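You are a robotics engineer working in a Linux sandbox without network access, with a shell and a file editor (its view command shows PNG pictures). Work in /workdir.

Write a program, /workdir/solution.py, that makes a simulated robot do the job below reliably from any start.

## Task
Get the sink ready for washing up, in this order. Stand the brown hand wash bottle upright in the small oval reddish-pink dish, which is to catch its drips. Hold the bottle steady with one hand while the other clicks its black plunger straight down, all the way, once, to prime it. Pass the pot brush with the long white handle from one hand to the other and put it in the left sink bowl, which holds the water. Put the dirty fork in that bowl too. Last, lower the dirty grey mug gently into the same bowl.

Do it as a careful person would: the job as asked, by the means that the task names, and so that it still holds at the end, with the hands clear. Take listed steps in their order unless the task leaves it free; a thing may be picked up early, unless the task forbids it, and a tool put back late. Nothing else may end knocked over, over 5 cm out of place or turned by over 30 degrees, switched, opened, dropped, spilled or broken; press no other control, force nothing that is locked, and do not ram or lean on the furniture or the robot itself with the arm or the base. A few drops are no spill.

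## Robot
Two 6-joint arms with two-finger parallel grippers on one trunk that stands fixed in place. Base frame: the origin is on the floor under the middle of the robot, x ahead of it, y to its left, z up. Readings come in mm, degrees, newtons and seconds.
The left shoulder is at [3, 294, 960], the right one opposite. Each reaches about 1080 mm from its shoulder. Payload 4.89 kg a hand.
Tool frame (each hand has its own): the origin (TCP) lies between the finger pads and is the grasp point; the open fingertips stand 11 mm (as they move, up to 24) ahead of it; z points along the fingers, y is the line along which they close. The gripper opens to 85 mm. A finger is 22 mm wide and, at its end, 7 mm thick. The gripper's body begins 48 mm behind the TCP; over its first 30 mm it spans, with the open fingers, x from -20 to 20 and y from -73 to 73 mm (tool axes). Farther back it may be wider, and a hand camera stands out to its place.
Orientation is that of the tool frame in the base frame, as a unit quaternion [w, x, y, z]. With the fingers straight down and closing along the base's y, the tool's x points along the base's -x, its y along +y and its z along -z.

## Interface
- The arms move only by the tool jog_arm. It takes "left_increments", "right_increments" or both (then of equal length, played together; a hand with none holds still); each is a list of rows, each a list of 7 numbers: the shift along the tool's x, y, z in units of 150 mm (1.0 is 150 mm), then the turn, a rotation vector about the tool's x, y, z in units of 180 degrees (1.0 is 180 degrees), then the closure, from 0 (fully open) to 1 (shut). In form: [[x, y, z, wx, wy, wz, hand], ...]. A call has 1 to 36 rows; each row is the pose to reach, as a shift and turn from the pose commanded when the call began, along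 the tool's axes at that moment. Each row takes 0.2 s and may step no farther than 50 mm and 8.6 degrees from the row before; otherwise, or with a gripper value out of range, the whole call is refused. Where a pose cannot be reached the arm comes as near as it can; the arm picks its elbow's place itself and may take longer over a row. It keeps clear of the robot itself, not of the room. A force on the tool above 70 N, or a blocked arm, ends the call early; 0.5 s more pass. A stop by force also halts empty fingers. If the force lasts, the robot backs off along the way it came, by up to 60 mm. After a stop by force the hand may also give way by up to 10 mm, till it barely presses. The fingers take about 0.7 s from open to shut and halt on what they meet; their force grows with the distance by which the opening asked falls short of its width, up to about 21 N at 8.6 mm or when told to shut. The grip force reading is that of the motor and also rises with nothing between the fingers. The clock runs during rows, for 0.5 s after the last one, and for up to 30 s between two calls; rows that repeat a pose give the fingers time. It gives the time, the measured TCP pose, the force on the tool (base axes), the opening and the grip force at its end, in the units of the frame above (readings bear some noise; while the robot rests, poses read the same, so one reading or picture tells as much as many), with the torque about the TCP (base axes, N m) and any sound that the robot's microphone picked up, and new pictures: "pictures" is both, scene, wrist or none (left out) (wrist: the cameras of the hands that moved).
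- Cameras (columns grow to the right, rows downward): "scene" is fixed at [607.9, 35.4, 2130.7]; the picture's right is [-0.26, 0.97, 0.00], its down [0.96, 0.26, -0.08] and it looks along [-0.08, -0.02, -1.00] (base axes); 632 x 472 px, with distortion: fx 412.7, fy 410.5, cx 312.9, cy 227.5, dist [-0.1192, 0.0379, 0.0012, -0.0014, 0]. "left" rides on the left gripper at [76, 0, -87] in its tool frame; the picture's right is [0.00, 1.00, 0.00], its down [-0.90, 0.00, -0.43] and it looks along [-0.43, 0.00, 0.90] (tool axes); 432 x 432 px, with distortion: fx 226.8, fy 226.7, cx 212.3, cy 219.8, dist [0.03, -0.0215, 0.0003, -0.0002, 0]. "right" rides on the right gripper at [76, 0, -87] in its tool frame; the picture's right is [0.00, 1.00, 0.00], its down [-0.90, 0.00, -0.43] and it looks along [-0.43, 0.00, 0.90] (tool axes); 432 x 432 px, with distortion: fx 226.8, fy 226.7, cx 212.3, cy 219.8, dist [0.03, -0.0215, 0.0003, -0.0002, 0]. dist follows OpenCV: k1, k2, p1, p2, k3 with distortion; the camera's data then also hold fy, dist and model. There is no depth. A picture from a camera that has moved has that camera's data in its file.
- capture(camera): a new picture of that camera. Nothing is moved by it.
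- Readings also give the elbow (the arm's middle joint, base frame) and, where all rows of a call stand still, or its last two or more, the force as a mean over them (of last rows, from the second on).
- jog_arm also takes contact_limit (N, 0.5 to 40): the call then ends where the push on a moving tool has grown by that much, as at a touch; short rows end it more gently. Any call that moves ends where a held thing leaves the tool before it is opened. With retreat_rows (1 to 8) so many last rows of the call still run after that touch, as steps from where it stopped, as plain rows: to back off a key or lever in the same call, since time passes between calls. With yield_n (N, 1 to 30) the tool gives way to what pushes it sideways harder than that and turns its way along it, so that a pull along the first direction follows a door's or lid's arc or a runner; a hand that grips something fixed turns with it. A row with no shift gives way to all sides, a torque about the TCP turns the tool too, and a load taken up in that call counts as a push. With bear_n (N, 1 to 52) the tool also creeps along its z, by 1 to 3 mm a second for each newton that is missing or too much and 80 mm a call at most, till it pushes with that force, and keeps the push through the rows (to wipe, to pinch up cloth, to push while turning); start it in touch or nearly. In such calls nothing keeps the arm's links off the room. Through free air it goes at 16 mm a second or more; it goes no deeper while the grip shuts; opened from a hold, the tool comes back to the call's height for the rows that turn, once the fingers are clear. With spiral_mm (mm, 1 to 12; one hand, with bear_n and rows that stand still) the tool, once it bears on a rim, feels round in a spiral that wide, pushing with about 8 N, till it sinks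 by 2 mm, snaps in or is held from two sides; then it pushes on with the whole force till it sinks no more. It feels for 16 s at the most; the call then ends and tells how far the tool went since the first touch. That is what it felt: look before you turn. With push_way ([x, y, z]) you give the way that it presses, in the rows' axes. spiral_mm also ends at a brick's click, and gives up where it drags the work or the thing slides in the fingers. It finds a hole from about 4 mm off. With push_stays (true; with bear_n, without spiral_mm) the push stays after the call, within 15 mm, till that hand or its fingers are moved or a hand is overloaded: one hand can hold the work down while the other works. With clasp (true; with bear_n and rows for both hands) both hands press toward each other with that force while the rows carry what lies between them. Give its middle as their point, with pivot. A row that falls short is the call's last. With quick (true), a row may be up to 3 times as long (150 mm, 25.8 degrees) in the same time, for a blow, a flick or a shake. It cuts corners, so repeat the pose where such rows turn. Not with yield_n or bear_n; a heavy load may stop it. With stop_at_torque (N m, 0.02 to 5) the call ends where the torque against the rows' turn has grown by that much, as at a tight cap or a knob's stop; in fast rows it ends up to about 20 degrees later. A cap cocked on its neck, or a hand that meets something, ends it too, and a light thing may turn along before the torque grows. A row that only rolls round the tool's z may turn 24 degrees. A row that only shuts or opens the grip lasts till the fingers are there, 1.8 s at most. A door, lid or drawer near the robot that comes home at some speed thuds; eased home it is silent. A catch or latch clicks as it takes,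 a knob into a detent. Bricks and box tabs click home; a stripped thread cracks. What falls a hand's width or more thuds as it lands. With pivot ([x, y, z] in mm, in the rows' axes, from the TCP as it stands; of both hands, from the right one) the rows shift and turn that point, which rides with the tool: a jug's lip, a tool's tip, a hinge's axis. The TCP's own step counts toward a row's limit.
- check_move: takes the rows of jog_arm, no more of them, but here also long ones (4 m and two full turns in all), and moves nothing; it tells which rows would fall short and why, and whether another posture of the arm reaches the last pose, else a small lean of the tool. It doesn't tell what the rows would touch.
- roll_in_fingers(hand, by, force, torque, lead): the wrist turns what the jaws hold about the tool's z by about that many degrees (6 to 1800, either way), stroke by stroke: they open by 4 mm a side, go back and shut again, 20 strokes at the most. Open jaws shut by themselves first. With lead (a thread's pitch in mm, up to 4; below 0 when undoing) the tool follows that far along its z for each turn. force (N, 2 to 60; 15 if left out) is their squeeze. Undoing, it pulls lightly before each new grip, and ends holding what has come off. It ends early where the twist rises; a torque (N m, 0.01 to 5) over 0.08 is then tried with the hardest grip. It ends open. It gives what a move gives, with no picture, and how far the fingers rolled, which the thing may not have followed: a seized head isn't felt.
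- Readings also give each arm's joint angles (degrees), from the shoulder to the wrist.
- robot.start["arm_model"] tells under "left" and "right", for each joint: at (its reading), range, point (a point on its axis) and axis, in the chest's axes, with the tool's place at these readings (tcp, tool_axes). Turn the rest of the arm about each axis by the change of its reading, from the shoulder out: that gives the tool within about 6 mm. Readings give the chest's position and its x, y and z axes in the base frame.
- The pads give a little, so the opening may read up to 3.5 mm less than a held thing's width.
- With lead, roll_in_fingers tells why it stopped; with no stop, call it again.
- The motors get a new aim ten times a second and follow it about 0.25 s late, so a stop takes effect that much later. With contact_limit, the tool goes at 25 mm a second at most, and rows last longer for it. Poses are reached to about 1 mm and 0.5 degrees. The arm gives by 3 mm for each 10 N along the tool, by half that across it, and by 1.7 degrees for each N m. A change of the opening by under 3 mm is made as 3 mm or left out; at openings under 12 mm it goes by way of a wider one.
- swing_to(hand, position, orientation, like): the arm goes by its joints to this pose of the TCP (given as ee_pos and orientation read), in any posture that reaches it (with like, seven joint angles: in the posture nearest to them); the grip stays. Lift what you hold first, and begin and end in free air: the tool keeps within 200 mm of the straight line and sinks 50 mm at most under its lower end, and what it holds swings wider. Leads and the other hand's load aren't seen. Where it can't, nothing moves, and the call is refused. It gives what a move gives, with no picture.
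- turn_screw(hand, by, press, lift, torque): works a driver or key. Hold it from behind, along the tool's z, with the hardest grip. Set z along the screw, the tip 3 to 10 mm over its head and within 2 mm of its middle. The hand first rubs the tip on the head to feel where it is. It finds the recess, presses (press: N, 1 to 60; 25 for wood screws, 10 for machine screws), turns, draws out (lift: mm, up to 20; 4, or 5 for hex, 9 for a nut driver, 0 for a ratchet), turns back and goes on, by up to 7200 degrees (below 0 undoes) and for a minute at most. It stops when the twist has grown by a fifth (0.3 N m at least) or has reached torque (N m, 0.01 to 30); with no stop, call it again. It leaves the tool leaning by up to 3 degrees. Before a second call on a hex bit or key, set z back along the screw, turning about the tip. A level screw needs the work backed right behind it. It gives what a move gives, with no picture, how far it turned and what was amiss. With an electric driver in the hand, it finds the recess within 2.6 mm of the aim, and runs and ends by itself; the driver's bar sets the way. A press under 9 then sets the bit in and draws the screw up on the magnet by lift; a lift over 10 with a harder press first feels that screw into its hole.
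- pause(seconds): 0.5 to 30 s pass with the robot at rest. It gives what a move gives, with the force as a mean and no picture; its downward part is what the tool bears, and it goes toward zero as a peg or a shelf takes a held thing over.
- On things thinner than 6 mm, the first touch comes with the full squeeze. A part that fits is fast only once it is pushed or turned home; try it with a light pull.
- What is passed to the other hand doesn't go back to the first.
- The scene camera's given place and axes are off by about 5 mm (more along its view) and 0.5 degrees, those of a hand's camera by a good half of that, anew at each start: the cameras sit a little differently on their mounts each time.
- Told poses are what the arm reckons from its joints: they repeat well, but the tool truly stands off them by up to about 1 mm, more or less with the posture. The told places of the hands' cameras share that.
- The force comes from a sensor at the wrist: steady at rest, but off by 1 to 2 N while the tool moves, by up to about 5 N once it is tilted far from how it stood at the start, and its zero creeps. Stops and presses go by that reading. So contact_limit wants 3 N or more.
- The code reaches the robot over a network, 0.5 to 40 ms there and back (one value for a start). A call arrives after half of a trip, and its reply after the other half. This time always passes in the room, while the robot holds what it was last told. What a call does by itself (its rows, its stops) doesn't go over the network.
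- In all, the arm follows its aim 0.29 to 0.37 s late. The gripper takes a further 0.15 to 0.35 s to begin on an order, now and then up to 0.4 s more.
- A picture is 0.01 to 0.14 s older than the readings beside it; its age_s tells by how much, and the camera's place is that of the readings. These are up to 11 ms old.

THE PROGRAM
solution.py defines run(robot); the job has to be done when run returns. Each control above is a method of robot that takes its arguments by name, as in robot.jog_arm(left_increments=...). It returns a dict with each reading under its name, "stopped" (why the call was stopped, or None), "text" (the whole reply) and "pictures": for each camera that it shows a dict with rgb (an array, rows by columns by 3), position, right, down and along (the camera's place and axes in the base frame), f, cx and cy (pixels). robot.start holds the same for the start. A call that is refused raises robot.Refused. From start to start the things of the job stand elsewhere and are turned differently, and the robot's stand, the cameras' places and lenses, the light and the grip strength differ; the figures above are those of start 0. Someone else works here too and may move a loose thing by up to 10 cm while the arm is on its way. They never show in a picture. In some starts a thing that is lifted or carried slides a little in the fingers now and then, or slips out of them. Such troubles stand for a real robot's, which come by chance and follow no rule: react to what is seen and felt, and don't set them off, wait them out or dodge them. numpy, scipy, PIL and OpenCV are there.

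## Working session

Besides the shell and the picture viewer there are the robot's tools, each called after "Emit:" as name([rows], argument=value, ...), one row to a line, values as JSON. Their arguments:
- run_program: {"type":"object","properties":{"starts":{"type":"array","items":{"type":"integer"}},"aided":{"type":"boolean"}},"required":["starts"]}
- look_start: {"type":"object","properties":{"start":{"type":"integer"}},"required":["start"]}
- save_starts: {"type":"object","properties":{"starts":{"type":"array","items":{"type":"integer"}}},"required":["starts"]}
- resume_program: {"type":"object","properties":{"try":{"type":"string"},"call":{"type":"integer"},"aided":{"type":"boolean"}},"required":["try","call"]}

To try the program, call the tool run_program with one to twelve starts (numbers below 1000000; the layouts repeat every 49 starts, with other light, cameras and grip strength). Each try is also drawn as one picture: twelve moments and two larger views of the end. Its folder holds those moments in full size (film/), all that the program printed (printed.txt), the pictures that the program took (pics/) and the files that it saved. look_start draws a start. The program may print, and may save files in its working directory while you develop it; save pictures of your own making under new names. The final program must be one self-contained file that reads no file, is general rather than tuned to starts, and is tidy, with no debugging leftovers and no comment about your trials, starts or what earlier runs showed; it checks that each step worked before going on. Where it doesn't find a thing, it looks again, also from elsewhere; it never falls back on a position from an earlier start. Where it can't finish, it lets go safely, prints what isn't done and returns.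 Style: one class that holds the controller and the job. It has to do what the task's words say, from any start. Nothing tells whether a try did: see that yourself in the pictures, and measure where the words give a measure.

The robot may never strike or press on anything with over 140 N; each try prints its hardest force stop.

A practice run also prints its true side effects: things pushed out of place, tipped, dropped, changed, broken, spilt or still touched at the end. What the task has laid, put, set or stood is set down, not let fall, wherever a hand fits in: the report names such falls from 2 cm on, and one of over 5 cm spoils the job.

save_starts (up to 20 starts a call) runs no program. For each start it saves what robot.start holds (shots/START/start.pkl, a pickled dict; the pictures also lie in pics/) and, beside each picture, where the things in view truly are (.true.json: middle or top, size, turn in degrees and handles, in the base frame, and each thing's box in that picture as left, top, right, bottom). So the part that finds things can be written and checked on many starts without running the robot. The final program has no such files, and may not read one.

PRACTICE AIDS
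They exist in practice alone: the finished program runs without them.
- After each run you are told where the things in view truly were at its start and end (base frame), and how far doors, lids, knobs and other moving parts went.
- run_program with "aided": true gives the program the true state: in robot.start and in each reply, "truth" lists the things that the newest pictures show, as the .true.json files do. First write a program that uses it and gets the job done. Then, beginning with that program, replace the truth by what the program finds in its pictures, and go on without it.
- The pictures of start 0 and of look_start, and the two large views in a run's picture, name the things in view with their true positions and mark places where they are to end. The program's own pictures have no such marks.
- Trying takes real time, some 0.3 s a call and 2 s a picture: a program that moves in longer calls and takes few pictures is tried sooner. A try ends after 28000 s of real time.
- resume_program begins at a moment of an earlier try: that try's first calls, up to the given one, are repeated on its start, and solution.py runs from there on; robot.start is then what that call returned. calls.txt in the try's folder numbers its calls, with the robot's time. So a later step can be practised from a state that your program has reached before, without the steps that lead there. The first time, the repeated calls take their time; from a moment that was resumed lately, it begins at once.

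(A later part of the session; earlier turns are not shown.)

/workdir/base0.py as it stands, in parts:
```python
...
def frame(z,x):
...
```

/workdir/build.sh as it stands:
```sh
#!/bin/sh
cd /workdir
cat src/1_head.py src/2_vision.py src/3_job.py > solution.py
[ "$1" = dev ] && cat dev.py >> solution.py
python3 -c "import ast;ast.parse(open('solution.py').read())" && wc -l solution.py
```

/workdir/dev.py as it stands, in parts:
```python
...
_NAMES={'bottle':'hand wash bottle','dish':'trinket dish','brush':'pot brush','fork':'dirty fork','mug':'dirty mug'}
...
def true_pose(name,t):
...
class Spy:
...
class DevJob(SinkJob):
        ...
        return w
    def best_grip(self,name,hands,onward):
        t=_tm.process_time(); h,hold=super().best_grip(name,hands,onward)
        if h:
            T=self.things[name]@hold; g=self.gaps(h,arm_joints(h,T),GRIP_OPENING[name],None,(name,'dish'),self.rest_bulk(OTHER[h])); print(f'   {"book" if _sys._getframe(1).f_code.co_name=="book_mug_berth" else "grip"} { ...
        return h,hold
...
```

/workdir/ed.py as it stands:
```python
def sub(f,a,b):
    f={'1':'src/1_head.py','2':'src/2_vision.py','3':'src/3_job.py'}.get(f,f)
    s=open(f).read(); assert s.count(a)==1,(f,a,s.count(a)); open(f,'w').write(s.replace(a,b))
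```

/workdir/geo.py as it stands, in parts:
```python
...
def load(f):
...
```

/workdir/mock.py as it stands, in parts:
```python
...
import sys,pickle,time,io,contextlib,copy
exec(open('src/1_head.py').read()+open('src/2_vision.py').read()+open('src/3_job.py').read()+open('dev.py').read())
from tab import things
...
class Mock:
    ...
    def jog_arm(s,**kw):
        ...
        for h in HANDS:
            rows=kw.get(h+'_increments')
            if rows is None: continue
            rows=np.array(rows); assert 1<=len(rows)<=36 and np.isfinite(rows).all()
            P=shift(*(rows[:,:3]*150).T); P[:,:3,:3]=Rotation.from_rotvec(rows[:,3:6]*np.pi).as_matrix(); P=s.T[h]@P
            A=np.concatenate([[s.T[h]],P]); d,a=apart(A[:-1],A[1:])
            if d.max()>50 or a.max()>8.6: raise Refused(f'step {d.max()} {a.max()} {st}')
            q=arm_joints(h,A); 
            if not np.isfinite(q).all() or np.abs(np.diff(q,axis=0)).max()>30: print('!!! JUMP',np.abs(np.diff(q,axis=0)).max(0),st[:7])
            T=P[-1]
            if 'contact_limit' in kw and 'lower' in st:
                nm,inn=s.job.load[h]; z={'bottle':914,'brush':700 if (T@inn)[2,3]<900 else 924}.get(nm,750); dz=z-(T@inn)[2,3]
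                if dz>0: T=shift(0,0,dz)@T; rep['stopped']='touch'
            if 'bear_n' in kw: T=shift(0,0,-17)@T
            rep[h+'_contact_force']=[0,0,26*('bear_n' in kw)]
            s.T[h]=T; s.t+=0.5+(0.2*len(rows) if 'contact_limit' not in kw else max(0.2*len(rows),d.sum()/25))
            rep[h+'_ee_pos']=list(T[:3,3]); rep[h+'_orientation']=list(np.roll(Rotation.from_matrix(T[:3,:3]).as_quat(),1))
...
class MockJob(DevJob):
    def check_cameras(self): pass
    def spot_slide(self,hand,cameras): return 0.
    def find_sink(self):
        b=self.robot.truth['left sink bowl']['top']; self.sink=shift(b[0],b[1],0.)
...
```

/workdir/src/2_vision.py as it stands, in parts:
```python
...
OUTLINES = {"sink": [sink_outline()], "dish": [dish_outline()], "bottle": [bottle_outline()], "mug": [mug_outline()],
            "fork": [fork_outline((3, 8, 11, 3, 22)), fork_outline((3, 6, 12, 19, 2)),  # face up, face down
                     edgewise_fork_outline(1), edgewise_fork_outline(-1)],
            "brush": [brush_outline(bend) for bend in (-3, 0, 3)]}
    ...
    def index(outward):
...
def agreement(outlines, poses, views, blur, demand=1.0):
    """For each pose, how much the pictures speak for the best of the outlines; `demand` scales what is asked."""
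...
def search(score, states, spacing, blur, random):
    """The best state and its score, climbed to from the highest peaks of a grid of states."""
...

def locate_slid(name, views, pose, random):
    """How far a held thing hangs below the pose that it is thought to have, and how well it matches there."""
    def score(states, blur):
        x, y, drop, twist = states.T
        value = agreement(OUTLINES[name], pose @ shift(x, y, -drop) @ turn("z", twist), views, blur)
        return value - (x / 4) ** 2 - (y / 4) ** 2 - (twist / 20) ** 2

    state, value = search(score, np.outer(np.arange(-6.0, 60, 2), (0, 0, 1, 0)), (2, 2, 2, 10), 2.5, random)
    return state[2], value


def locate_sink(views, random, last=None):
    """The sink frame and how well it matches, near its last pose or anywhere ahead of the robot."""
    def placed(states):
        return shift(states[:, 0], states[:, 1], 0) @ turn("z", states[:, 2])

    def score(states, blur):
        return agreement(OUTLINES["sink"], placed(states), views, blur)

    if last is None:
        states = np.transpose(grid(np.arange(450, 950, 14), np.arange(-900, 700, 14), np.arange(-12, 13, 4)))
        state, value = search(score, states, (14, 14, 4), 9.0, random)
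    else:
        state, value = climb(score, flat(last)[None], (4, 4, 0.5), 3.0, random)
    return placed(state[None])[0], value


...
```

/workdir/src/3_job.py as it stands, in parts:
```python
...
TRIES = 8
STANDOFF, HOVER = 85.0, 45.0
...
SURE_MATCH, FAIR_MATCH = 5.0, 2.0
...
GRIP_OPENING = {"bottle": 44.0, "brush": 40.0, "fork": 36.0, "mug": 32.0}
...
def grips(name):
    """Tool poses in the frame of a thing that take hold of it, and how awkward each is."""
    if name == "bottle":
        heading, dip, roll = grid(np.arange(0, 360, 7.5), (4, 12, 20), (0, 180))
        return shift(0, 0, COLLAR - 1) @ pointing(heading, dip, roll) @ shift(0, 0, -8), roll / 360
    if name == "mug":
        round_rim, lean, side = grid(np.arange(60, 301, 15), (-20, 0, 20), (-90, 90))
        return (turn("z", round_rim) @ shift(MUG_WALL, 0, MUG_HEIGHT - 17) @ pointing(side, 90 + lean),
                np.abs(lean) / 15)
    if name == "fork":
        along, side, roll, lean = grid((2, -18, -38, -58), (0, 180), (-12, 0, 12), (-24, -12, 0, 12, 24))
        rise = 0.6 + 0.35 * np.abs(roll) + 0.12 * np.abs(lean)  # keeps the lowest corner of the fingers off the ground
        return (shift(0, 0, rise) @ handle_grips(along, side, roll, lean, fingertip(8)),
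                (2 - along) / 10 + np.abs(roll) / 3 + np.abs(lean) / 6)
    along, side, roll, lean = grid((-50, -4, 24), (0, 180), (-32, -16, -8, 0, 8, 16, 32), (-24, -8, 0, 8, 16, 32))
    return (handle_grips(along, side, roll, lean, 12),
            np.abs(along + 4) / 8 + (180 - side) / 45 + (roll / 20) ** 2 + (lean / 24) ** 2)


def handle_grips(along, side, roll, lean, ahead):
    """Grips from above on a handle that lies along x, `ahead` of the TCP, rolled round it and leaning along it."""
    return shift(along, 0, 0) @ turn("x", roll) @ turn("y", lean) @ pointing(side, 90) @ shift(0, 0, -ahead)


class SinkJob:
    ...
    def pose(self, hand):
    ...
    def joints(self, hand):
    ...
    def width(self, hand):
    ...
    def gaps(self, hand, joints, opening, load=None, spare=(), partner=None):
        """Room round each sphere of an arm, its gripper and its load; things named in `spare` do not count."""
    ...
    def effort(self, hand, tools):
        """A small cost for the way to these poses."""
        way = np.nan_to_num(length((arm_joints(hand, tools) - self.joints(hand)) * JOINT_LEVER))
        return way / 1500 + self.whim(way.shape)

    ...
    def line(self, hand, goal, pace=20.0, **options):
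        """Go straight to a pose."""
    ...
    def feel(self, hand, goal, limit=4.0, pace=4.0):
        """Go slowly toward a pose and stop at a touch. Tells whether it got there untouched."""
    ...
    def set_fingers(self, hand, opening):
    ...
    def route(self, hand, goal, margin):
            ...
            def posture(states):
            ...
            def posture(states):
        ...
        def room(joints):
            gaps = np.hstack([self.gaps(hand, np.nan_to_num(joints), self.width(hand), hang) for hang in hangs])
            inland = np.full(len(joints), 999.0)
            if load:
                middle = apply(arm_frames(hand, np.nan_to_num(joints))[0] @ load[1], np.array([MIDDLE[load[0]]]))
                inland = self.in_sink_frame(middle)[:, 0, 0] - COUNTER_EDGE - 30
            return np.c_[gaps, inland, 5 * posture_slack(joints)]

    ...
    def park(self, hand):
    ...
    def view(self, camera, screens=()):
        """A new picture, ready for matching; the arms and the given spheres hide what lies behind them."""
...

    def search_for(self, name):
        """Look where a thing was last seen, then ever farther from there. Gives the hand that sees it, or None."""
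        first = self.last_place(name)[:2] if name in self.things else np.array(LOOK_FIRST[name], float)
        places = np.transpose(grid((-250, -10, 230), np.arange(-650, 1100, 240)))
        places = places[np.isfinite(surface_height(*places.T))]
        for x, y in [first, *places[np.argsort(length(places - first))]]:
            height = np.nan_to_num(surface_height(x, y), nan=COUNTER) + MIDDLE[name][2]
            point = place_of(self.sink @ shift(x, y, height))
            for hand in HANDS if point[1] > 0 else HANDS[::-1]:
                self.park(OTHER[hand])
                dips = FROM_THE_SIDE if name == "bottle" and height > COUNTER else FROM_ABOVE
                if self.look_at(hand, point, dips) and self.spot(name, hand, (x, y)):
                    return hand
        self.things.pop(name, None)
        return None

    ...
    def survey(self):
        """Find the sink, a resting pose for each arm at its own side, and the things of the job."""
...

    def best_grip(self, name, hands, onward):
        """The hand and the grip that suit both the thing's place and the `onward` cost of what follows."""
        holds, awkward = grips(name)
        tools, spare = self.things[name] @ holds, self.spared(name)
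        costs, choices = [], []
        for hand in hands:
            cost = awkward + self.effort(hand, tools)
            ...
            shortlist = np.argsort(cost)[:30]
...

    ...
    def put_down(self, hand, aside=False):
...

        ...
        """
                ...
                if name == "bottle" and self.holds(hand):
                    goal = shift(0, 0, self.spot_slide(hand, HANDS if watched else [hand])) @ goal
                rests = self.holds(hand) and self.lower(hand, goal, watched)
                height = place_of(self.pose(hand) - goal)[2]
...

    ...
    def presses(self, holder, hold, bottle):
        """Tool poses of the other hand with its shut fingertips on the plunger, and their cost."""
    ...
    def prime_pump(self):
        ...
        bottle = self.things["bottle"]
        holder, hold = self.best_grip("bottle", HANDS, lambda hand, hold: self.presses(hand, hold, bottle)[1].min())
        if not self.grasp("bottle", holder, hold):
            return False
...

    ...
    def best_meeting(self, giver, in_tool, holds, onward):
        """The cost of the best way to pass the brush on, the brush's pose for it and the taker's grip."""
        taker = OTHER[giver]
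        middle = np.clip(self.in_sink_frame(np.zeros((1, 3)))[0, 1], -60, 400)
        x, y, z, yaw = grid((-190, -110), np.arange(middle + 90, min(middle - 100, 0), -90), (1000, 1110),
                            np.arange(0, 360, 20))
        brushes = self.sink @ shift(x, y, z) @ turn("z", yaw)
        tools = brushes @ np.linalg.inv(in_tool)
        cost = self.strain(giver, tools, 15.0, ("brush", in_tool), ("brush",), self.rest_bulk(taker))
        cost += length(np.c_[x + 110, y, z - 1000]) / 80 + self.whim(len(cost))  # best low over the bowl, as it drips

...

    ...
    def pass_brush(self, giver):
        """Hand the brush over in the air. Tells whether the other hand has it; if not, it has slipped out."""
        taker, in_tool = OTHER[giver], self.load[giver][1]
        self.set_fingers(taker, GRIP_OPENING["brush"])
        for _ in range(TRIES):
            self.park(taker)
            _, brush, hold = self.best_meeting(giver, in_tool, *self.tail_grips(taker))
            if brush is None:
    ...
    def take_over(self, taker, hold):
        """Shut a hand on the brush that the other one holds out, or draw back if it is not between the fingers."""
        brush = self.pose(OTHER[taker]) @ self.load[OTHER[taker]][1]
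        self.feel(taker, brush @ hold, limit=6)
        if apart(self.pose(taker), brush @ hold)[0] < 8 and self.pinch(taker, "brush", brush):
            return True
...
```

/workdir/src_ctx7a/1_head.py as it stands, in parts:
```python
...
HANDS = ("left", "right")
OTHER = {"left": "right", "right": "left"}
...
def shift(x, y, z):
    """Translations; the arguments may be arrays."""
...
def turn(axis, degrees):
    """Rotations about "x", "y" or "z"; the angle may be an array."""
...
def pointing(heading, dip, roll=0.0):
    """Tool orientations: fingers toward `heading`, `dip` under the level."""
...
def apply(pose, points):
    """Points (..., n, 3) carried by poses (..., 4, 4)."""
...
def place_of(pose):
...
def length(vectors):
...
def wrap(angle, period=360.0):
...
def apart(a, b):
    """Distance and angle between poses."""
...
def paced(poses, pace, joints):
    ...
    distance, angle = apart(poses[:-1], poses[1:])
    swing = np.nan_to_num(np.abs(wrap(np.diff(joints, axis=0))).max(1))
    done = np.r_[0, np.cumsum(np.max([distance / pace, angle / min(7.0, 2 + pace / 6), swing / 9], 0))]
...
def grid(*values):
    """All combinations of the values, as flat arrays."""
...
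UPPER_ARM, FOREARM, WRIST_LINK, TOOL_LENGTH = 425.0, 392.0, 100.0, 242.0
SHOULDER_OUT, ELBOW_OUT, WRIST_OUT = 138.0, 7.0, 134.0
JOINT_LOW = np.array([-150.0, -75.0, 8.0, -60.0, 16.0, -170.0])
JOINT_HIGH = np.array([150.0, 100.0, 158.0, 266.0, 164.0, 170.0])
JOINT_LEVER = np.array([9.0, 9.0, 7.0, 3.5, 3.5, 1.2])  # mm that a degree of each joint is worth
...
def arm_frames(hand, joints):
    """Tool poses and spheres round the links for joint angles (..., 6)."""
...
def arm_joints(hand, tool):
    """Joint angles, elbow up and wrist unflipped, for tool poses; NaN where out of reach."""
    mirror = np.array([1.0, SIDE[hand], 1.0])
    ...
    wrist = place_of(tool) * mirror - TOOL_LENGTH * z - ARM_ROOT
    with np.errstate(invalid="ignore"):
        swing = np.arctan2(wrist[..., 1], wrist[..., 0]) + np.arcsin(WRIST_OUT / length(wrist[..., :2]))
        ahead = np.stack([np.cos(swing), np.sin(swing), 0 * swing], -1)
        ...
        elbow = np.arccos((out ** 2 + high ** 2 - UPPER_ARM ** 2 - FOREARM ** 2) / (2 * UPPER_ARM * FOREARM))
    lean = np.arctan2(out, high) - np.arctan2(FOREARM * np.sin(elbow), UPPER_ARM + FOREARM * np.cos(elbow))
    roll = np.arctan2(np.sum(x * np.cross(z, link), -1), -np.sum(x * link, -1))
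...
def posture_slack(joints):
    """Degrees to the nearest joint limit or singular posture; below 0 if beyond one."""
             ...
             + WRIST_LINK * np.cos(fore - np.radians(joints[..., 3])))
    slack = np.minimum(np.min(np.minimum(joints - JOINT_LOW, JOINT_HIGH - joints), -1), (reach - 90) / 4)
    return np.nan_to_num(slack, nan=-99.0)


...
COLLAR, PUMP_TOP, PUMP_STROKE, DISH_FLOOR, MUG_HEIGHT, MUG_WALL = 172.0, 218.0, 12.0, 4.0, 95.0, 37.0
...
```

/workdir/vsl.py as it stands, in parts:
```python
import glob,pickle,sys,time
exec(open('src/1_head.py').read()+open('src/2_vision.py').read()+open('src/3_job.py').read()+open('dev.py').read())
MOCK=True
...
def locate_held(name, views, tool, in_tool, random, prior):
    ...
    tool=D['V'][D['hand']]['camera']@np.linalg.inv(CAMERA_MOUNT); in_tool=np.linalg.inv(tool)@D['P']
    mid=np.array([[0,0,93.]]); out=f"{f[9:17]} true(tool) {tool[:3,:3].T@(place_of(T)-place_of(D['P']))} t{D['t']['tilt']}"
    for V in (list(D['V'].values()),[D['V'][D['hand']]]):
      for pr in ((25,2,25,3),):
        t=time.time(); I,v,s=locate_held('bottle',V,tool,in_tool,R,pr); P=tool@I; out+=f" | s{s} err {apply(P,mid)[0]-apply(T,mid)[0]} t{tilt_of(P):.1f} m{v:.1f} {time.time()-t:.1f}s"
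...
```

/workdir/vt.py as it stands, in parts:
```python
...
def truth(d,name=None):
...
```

```bash
cd /workdir && cat > e6.py <<'EOF'
from ed import sub
s=open('src/2_vision.py').read()
a=s.index('def locate_slid'); b=s.index('def locate_sink')
s=s[:a]+'''def locate_held(name, views, tool, in_tool, random):
    """The pose in the tool frame of a thing that may have slid and swung between the pads, and how well it matches."""
    def moved(states):
        return shift(*states.T[:3]) @ turn("y", states[:, 3]) @ in_tool

    def score(states, blur):
        return agreement(OUTLINES[name], tool @ moved(states), views, blur) - length(states / (20, 2, 20, 2))

    offsets = np.arange(-48, 49, 4)
    state, value = search(score, np.transpose(grid(offsets, 0, offsets, (-8, 0, 8))), (4, 2, 4, 4), 3.0, random)
    return moved(state[None])[0], value


'''+s[b:]
open('src/2_vision.py','w').write(s)
s=open('src/3_job.py').read()
a=s.index('    def spot_slide'); b=s.index('    def search_for')
s=s[:a]+'''    def spot_load(self, hand):
        """Look with both hands' cameras how a load now sits in the fingers."""
        name, in_tool = self.load[hand]
        seen, match = locate_held(name, [self.view(camera) for camera in HANDS], self.pose(hand), in_tool, self.random)
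        if match > SURE_MATCH:
            self.load[hand] = name, seen

'''+s[b:]
open('src/3_job.py','w').write(s)
sub('3','''                    goal = shift(0, 0, self.spot_slide(hand, HANDS if watched else [hand])) @ goal
''','''                    berth = goal @ self.load[hand][1]
                    self.spot_load(hand)
                    goal = berth @ np.linalg.inv(self.load[hand][1])
''')
sub('3','''        heading, dip, roll = grid(np.arange(0, 360, 7.5), (4, 12, 20), (0, 180))
        return shift(0, 0, COLLAR - 1) @ pointing(heading, dip, roll) @ shift(0, 0, -8), roll / 360
''','''        return collar_grips((0, 4, 8))
''')
sub('3','''def handle_grips(along''','''def collar_grips(aheads):
    """Grips from the side that have the bottle's collar so far ahead of the TCP, and how awkward each is."""
    heading, dip, roll, ahead = grid(np.arange(0, 360, 7.5), (4, 12, 20), (0, 180), aheads)
    return shift(0, 0, COLLAR - 1) @ pointing(heading, dip, roll) @ shift(0, 0, -ahead), roll / 360 + ahead / 5


def handle_grips(along''')
sub('3','''    def best_grip(self, name, hands, onward):
        """The hand and the grip that suit both the thing's place and the `onward` cost of what follows."""
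        holds, awkward = grips(name)
''','''    def best_grip(self, name, hands, onward, among=None):
        """The hand and the grip that suit both the thing's place and the `onward` cost of what follows."""
        holds, awkward = among or grips(name)
''')
sub('3','''        holder, hold = self.best_grip("bottle", HANDS, lambda hand, hold: self.presses(hand, hold, bottle)[1].min())
''','''        holder, hold = self.best_grip("bottle", HANDS, lambda hand, hold: self.presses(hand, hold, bottle)[1].min(),
                                      collar_grips(8))  # a shallow grip leaves the nozzle room to go down
''')
sub('3','''        taker, in_tool = OTHER[giver], self.load[giver][1]
        self.set_fingers(taker, GRIP_OPENING["brush"])
        for _ in range(TRIES):
            self.park(taker)
''','''        taker = OTHER[giver]
        self.set_fingers(taker, GRIP_OPENING["brush"])
        for _ in range(TRIES):
            self.park(taker)
            in_tool = self.load[giver][1]
''')
sub('3','''        brush = self.pose(OTHER[taker]) @ self.load[OTHER[taker]][1]
        self.feel(taker, brush @ hold, limit=6)
''','''        self.spot_load(OTHER[taker])
        brush = self.pose(OTHER[taker]) @ self.load[OTHER[taker]][1]
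        self.line(taker, brush @ hold @ shift(0, 0, 15 - STANDOFF), 6)
        self.feel(taker, brush @ hold, limit=6)
''')
sub('dev.py','def best_grip(self,name,hands,onward):','def best_grip(self,name,hands,onward,*a):')
sub('dev.py','super().best_grip(name,hands,onward)','super().best_grip(name,hands,onward,*a)')
sub('dev.py',"z{T[:3,2]*100} x","ahead {place_of(np.linalg.inv(hold)@shift(0,0,171))[2]:.0f} z{T[:3,2]*100} x")
sub('mock.py',"    def spot_slide(self,hand,cameras): return 0.\n","    def spot_load(self,hand): pass\n")
EOF
python3 e6.py && sed -i 's/for pr in ((25,2,25,3),)/for pr in ((20,2,20,2),)/; s/mid=np.array(\[\[0,0,93.\]\])/mid=np.array([[0,0,20.]])/' vsl.py && python3 vsl.py 032 | cut -c1-125; ./build.sh dev; (timeout 570 python3 mock.py l 0 1 10 11 12 13 14 15 16 17 18 46 > v/mk.txt; cat v/mk.txt; for n in 0 1 10 11 12 13 14 15 16 17 18 46; do grep "grip bottle" v/mock$n.txt | head -1 | cut -c1-90; done)
```

```text
start1/s true(tool) [24.8  2.6 24. ] t2 | s[25.6  0.7 24.2  0.2] err [ 1.1 -1.8 -0.9] t0.2 m17.7 0.2s | s[25.9  0.6 23.5  0.3
start10/ true(tool) [ 0.4 -0.7 -0.3] t0 | s[-0.7 -0.3  1.6 -1.5] err [ 1.8 -2.  -1.8] t1.4 m7.7 0.2s | s[ 3.1 -0.5 -2.1  0.6]
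start11/ true(tool) [12.   0.3  2.6] t0 | s[12.5 -0.9  1.6 -0.6] err [ 1.   1.  -0.1] t0.3 m10.9 0.2s | s[12.9 -0.8  1.3 -1.2
start12/ true(tool) [ 7.2 -0.  -1.4] t1 | s[ 7.9 -0.2 -1.8  0.6] err [-1.9 -1.1 -0.7] t1.0 m9.6 0.2s | s[ 8.  -0.  -2.1  0.4]
start13/ true(tool) [-0.2  0.4  0.4] t1 | s[ 3.   0.8 -2.3  0.2] err [ 2.9 -2.8 -2. ] t0.5 m10.5 0.2s | s[ 0.9  0.7 -1.2  0.1
start14/ true(tool) [36.1 -6.1 12.8] t3 | s[34.2 -3.6 16.3  2. ] err [-2.8  0.8  0.3] t2.0 m10.5 0.2s | s[32.2 -3.1 18.9 -2.4
start15/ true(tool) [36.9 -0.3  9.7] t1 | s[34.7  0.1 15.8  2.7] err [-0.9 -0.5  0.1] t2.4 m13.4 0.2s | s[34.2 -0.2 13.3 -0.9
start18/ true(tool) [-0.   0.2 -1.4] t0 | s[ 3.7  0.3 -6.  -1.9] err [-0.3 -0.6 -1.6] t1.8 m6.4 0.2s | s[ 6.9 -0.4 -9.8 -0.5]
start22/ true(tool) [38.4  0.  15.3] t0 | s[39.4 -0.2 16.4  0.9] err [-1.5 -0.9 -1.4] t0.9 m13.1 0.2s | s[39.5 -0.3 16.2 -1.2
1541 solution.py
0 sim 280s calls 134 cpu 58 bR bR bR fR mL sep ['193', '20', '29'] []
1 sim 290s calls 136 cpu 63 bL bR bR fL mL sep ['186', '22', '59'] ['route left margin 30 FAILED 6.1s', 'route left margin 30 FAILED 2.9s']
10 sim 216s calls 99 cpu 45 bR bL bR bL sep ['60'] ['route right margin 30 FAILED 5.1s', 'route right margin 30 FAILED 4.3s', "!!! JUMP [0.2 nan nan nan 0.  0.2] ['g', 'play', 'play', 'follow', 'line', 'back_off', 'pass_brush']", 'Stopped: EXC Traceback (most recent call last):']
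11 sim 285s calls 136 cpu 47 bR bR bR fL mL sep ['354', '34', '37'] []
12 sim 280s calls 136 cpu 55 bR bR bR fR mL sep ['201', '27', '43'] []
13 sim 286s calls 136 cpu 49 bR bR bR fR mL sep ['283', '34', '12'] ['route right margin 30 FAILED 5.1s']
14 sim 291s calls 135 cpu 39 bR bR bR fR mL sep ['294', '22', '25'] []
15 sim 281s calls 136 cpu 40 bR bR bR fR mL sep ['237', '22', '25'] []
16 sim 276s calls 134 cpu 51 bR bR bR fR mL sep ['311', '22', '25'] []
17 sim 298s calls 137 cpu 66 bR bL bR fR mR sep ['192', '33', '38'] ['route right margin 30 FAILED 4.6s']
18 sim 287s calls 136 cpu 47 bR bR bR fR mL sep ['207', '22', '25'] []
46 sim 276s calls 136 cpu 56 bR bR bR fR mL sep ['272', '22', '27'] []
   grip bottle right gaps 81 20 17 ahead 0 z[ 74.6  57.2 -34.2] x[-27.1 -20.8 -94. ] q[ 19
   grip bottle left gaps 34 -1 8 ahead 8 z[ 61.6  70.9 -34.2] x[22.4 25.8 94. ] q[   5.7  
   grip bottle right gaps 53 5 11 ahead 8 z[ 70.9  61.6 -34.2] x[25.8 22.4 94. ] q[-19.3  
   grip bottle right gaps 59 10 11 ahead 0 z[ 71.5  61.  -34.2] x[-26.  -22.2 -94. ] q[ 23
   grip bottle right gaps 62 15 14 ahead 0 z[ 69.8  62.9 -34.2] x[-25.4 -22.9 -94. ] q[  7
   grip bottle right gaps 73 17 17 ahead 0 z[ 68.7  64.1 -34.2] x[-25.  -23.3 -94. ] q[ 18
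   grip bottle right gaps 59 8 12 ahead 0 z[ 51.9  78.4 -34.2] x[-18.9 -28.5 -94. ] q[ 15.
   grip bottle right gaps 61 17 13 ahead 0 z[ 68.7  64.1 -34.2] x[-25.  -23.3 -94. ] q[ 19
   grip bottle right gaps 58 1 6 ahead 8 z[ 75.   56.6 -34.2] x[-27.3 -20.6 -94. ] q[ 17.1
   grip bottle right gaps 78 22 17 ahead 0 z[ 74.6  57.2 -34.2] x[-27.1 -20.8 -94. ] q[ 14
   grip bottle right gaps 60 11 17 ahead 0 z[ 44.1  83.  -34.2] x[-16.1 -30.2 -94. ] q[ 10
   grip bottle right gaps 82 2 4 ahead 0 z[ 93.7  -6.6 -34.2] x[-34.1   2.4 -94. ] q[ 13.1
```

```bash
cd /workdir && tail -28 v/mock10.txt | cut -c1-220
```

```text
#89 t189.5 L play<set_fingers<pinch<grasp n2  p[628.2 126.7 935.4] F[0 0 0] M[0.0, 0.0, 0.0] w14 g0.0  
#90 t190.8 L play<follow<line<lift n4  p[628.2 126.7 949.4] F[0 0 0] M[0.0, 0.0, 0.0] w14 g0.0  
#91 t192.5 L play<follow<line<back_off n6  p[643.5 125.6 997. ] F[0 0 0] M[0.0, 0.0, 0.0] w14 g0.0  
#92 t198.0 L play<travel<pass_brush<move_brush n25  p[ 578.5  -66.9 1141.1] F[0 0 0] M[0.0, 0.0, 0.0] w14 g0.0  
#93 t203.3 L play<travel<pass_brush<move_brush n24  p[ 546.4 -284.2 1121.4] F[0 0 0] M[0.0, 0.0, 0.0] w14 g0.0  
#94 t206.0 R play<travel<pass_brush<move_brush n11  p[ 491.  -362.8 1195.6] F[0 0 0] M[0.0, 0.0, 0.0] w40.0 g0.0  
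#95 t207.3 R play<follow<line<take_over n4  p[ 490.6 -358.2 1181.3] F[0 0 0] M[0.0, 0.0, 0.0] w40.0 g0.0  
#96 t211.6 R play<follow<line<feel n19 {'contact_limit': 6} p[ 488.4 -336.7 1114.8] F[0 0 0] M[0.0, 0.0, 0.0] w40.0 g0.0  
#97 t212.5 R play<set_fingers<pinch<take_over n2  p[ 488.4 -336.7 1114.8] F[0 0 0] M[0.0, 0.0, 0.0] w14 g0.0  
#98 t213.4 L play<set_fingers<pass_brush<move_brush n2  p[ 546.4 -284.2 1121.4] F[0 0 0] M[0.0, 0.0, 0.0] w40.0 g0.0  
!!! JUMP [0.2 nan nan nan 0.  0.2] ['g', 'play', 'play', 'follow', 'line', 'back_off', 'pass_brush']
#99 t215.7 L play<follow<line<back_off n9  p[ 557.1 -260.4 1202.3] F[0 0 0] M[0.0, 0.0, 0.0] w40.0 g0.0  
Stopped: EXC Traceback (most recent call last):
  File "/workdir/mock.py", line 57, in one
    try: j.run()
         ~~~~~^^
  File "<string>", line 1421, in run
  File "<string>", line 1378, in move_brush
  File "<string>", line 1343, in pass_brush
  File "<string>", line 945, in park
  File "<string>", line 945, in <genexpr>
  File "<string>", line 932, in travel
  File "<string>", line 1490, in route
  File "<string>", line 919, in route
  File "<string>", line 115, in connect
  File "<string>", line 104, in advance
ValueError: cannot convert float NaN to integer
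```

```bash
cd /workdir && cat > e7.py <<'EOF'
from ed import sub
sub('1','''    """Joint angles, elbow up and wrist unflipped, for tool poses; NaN where out of reach."""''',
'''    """Joint angles, elbow up and wrist unflipped, for tool poses; those out of reach get a singular posture."""''')
s=open('src/1_head.py').read()
a=s.index('    with np.errstate(invalid="ignore"):\n        swing'); b=s.index('    lean = np.arctan2(out, high)')
s=s[:a]+'''    swing = np.arctan2(wrist[..., 1], wrist[..., 0]) + np.arcsin(np.minimum(WRIST_OUT / length(wrist[..., :2]), 1))
    ahead = np.stack([np.cos(swing), np.sin(swing), 0 * swing], -1)
    bend = np.arccos(np.clip(z[..., 0] * ahead[..., 1] - z[..., 1] * ahead[..., 0], -1, 1))
    pitch = np.arctan2(np.sum(z * ahead, -1), z[..., 2])
    link = np.sin(pitch)[..., None] * [0.0, 0.0, 1.0] - np.cos(pitch)[..., None] * ahead
    out = np.sum((wrist - WRIST_LINK * link) * ahead, -1)
    high = wrist[..., 2] - WRIST_LINK * link[..., 2]
    elbow = np.arccos(np.clip((out ** 2 + high ** 2 - UPPER_ARM ** 2 - FOREARM ** 2) / 2 / UPPER_ARM / FOREARM, -1, 1))
'''+s[b:]
open('src/1_head.py','w').write(s)
sub('1','''    slack = np.minimum(np.min(np.minimum(joints - JOINT_LOW, JOINT_HIGH - joints), -1), (reach - 90) / 4)
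    return np.nan_to_num(slack, nan=-99.0)
''','''    return np.minimum(np.min(np.minimum(joints - JOINT_LOW, JOINT_HIGH - joints), -1), (reach - 90) / 4)
''')
sub('1','swing = np.nan_to_num(np.abs(wrap(np.diff(joints, axis=0))).max(1))','swing = np.abs(wrap(np.diff(joints, axis=0))).max(1)')
sub('3','way = np.nan_to_num(length((arm_joints(hand, tools) - self.joints(hand)) * JOINT_LEVER))','way = length((arm_joints(hand, tools) - self.joints(hand)) * JOINT_LEVER)')
sub('3','self.gaps(hand, np.nan_to_num(joints), self.width(hand), hang)','self.gaps(hand, joints, self.width(hand), hang)')
sub('3','arm_frames(hand, np.nan_to_num(joints))[0]','arm_frames(hand, joints)[0]')
sub('3','''        cost += length(np.c_[x + 110''','''        cost[posture_slack(arm_joints(giver, tools @ shift(0, 0, -STANDOFF))) < 1] = np.inf  # it could not draw back
        cost += length(np.c_[x + 110''')
sub('3','''        self.spot_load(OTHER[taker])
        brush = self.pose(OTHER[taker]) @ self.load[OTHER[taker]][1]
        self.line(taker, brush @ hold @ shift(0, 0, 15 - STANDOFF), 6)
        self.feel(taker, brush @ hold, limit=6)
''','''        giver = OTHER[taker]
        if apart(self.load[giver][1], self.spot_load(giver))[0] > 10:  # it has slid, and the meeting is planned anew
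            return False
        brush = self.pose(giver) @ self.load[giver][1]
        self.feel(taker, brush @ hold, limit=6)
''')
sub('3','''        """Look with both hands' cameras how a load now sits in the fingers."""''','''        """Look with both hands' cameras how a load now sits in the fingers. Gives its pose in the tool frame."""''')
sub('3','''            self.load[hand] = name, seen
''','''            self.load[hand] = name, seen
        return self.load[hand][1]
''')
sub('3','''                    berth = goal @ self.load[hand][1]
                    self.spot_load(hand)
                    goal = berth @ np.linalg.inv(self.load[hand][1])
''','''                    berth = goal @ self.load[hand][1]
                    goal = berth @ np.linalg.inv(self.spot_load(hand))
''')
sub('3','''        if apart(self.load[giver][1], self.spot_load(giver))[0] > 10:  # it has slid, and the meeting is planned anew
            return False
        brush = self.pose(giver) @ self.load[giver][1]
''','''        planned = self.pose(giver) @ self.load[giver][1]
        brush = self.pose(giver) @ self.spot_load(giver)
        if apart(planned, brush)[0] > 10:  # it has slid in the fingers, and the meeting has to be planned anew
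            return False
''')
sub('mock.py',"    def spot_load(self,hand): pass\n","    def spot_load(self,hand): return self.load[hand][1]\n")
sub('mock.py',"if not np.isfinite(q).all() or","if posture_slack(q).min()<-4 or")
EOF
python3 e7.py && grep -n "nan" src/*.py | cut -c1-150; ./build.sh dev; (timeout 570 python3 mock.py l 10 1 2 3 4 5 6 7 8 9 19 20 21 22 > v/mk.txt; cat v/mk.txt)
```

```text
src/2_vision.py:267:    return np.where((x > COUNTER_EDGE - 10) & (box_distance(points, FURNITURE) > 0), height, np.nan)
src/2_vision.py:278:    return shift(x, y, np.nan_to_num(z, nan=-1e5)) @ turn("z", yaw)
src/3_job.py:323:            height = np.nan_to_num(surface_height(x, y), nan=COUNTER) + MIDDLE[name][2]
1542 solution.py
10 sim 328s calls 154 cpu 51 bR bL bR bL fR mR sep ['60', '224', '20', '28'] ['route right margin 30 FAILED 4.6s', 'route right margin 30 FAILED 4.4s']
1 sim 289s calls 135 cpu 57 bL bR bR fL mL sep ['186', '22', '59'] ['route left margin 30 FAILED 5.7s', 'route left margin 30 FAILED 3.2s']
3 sim 285s calls 135 cpu 43 bR bR bR fR mL sep ['269', '34', '37'] []
2 sim 286s calls 136 cpu 51 bR bR bR fR mL sep ['279', '30', '26'] []
4 sim 297s calls 136 cpu 42 bR bR bR fR mL sep ['289', '34', '37'] []
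5 sim 267s calls 134 cpu 44 bR bR bR fR mL sep ['372', '17', '30'] []
6 sim 286s calls 136 cpu 39 bR bR bR fR mL sep ['203', '9', '27'] []
7 sim 295s calls 135 cpu 44 bR bR bR fR mL sep ['192', '22', '25'] []
8 sim 286s calls 137 cpu 49 bR bR bR fR mL sep ['285', '33', '25'] ['route left margin 30 FAILED 3.7s']
9 sim 276s calls 134 cpu 44 bR bR bR fR mL sep ['287', '17', '25'] []
20 sim 283s calls 135 cpu 40 bR bR bR fR mL sep ['326', '34', '37'] []
19 sim 290s calls 136 cpu 44 bR bR bR fR mL sep ['201', '22', '25'] []
21 sim 279s calls 136 cpu 43 bR bR bR fR mL sep ['232', '20', '72'] []
22 sim 299s calls 135 cpu 49 bR bR bR fR mL sep ['306', '34', '12'] []
```

```bash
cd /workdir && cat > scen4.py <<'EOF'


# ======================= HELD THING SITS ELSEWHERE SCENARIO (dev only) =======================
class HighJob(DevJob):
    d=np.zeros(3)
    def lift(self,name,hand,hold):
        ok=super().lift(name,hand,hold)
        if ok and name=='brush' and self.d.any():
            self.load[hand]=name,self.load[hand][1]@shift(*self.d); print('RES believed brush off by',self.d); self.d=np.zeros(3)
        return ok
    def spot_load(self,hand):
        name,in_tool=self.load[hand]; V=[]; _v=self.view
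        def view(c): V.append(_v(c)); return V[-1]
        self.view=view; new=super().spot_load(hand); del self.view
        t=self.robot.truth[_NAMES[name]]; tool=self.pose(hand); T=true_pose(name,t); m=np.array([[0,0,93.*(name=='bottle')]])
        _pk.dump(dict(V=V,tool=tool,in_tool=in_tool,t=t,hand=hand,name=name),open(f'held_{self.robot.n:03d}.pkl','wb'))
        e=lambda I: T[:3,:3].T@(apply(tool@I,m)[0]-apply(T,m)[0])
        print('RES',name,'err before',e(in_tool),'after',e(new),'turned',round(apart(in_tool,new)[1],1),'match',round(locate_held(name,V,tool,in_tool,self.random)[1],1),'true tilt',t['tilt'])
        return new
    def take_over(self,taker,hold):
        r=super().take_over(taker,hold); print('RES take',r,self.width(taker)); return r
    def run(self):
        b=self.robot.start['pictures']['left']['rgb'].sum()
        self.survey(); self.d=np.array([(0,0,0),(22,0,0),(-22,0,0),(0,0,9),(0,0,0),(30,0,0)][int(b)%6],float)
        for step in (self.stand_bottle,self.prime_pump,self.move_brush):
            self.failures=0
            while not step() and self.failures<4: self.failures+=1
            print('RES',step.__name__,self.failures)
        for h in HANDS: self.park(h)
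def print(*a,**k):
    t=' '.join(str(x) for x in a); open('log.txt','a').write(t+'\n')
    if t.startswith(('RES','The')): _print(t[:300])
def run(robot):
    job=HighJob(Spy(robot)); job.run()
EOF
./build.sh dev && cat scen4.py >> solution.py
```

```text
1542 solution.py
```

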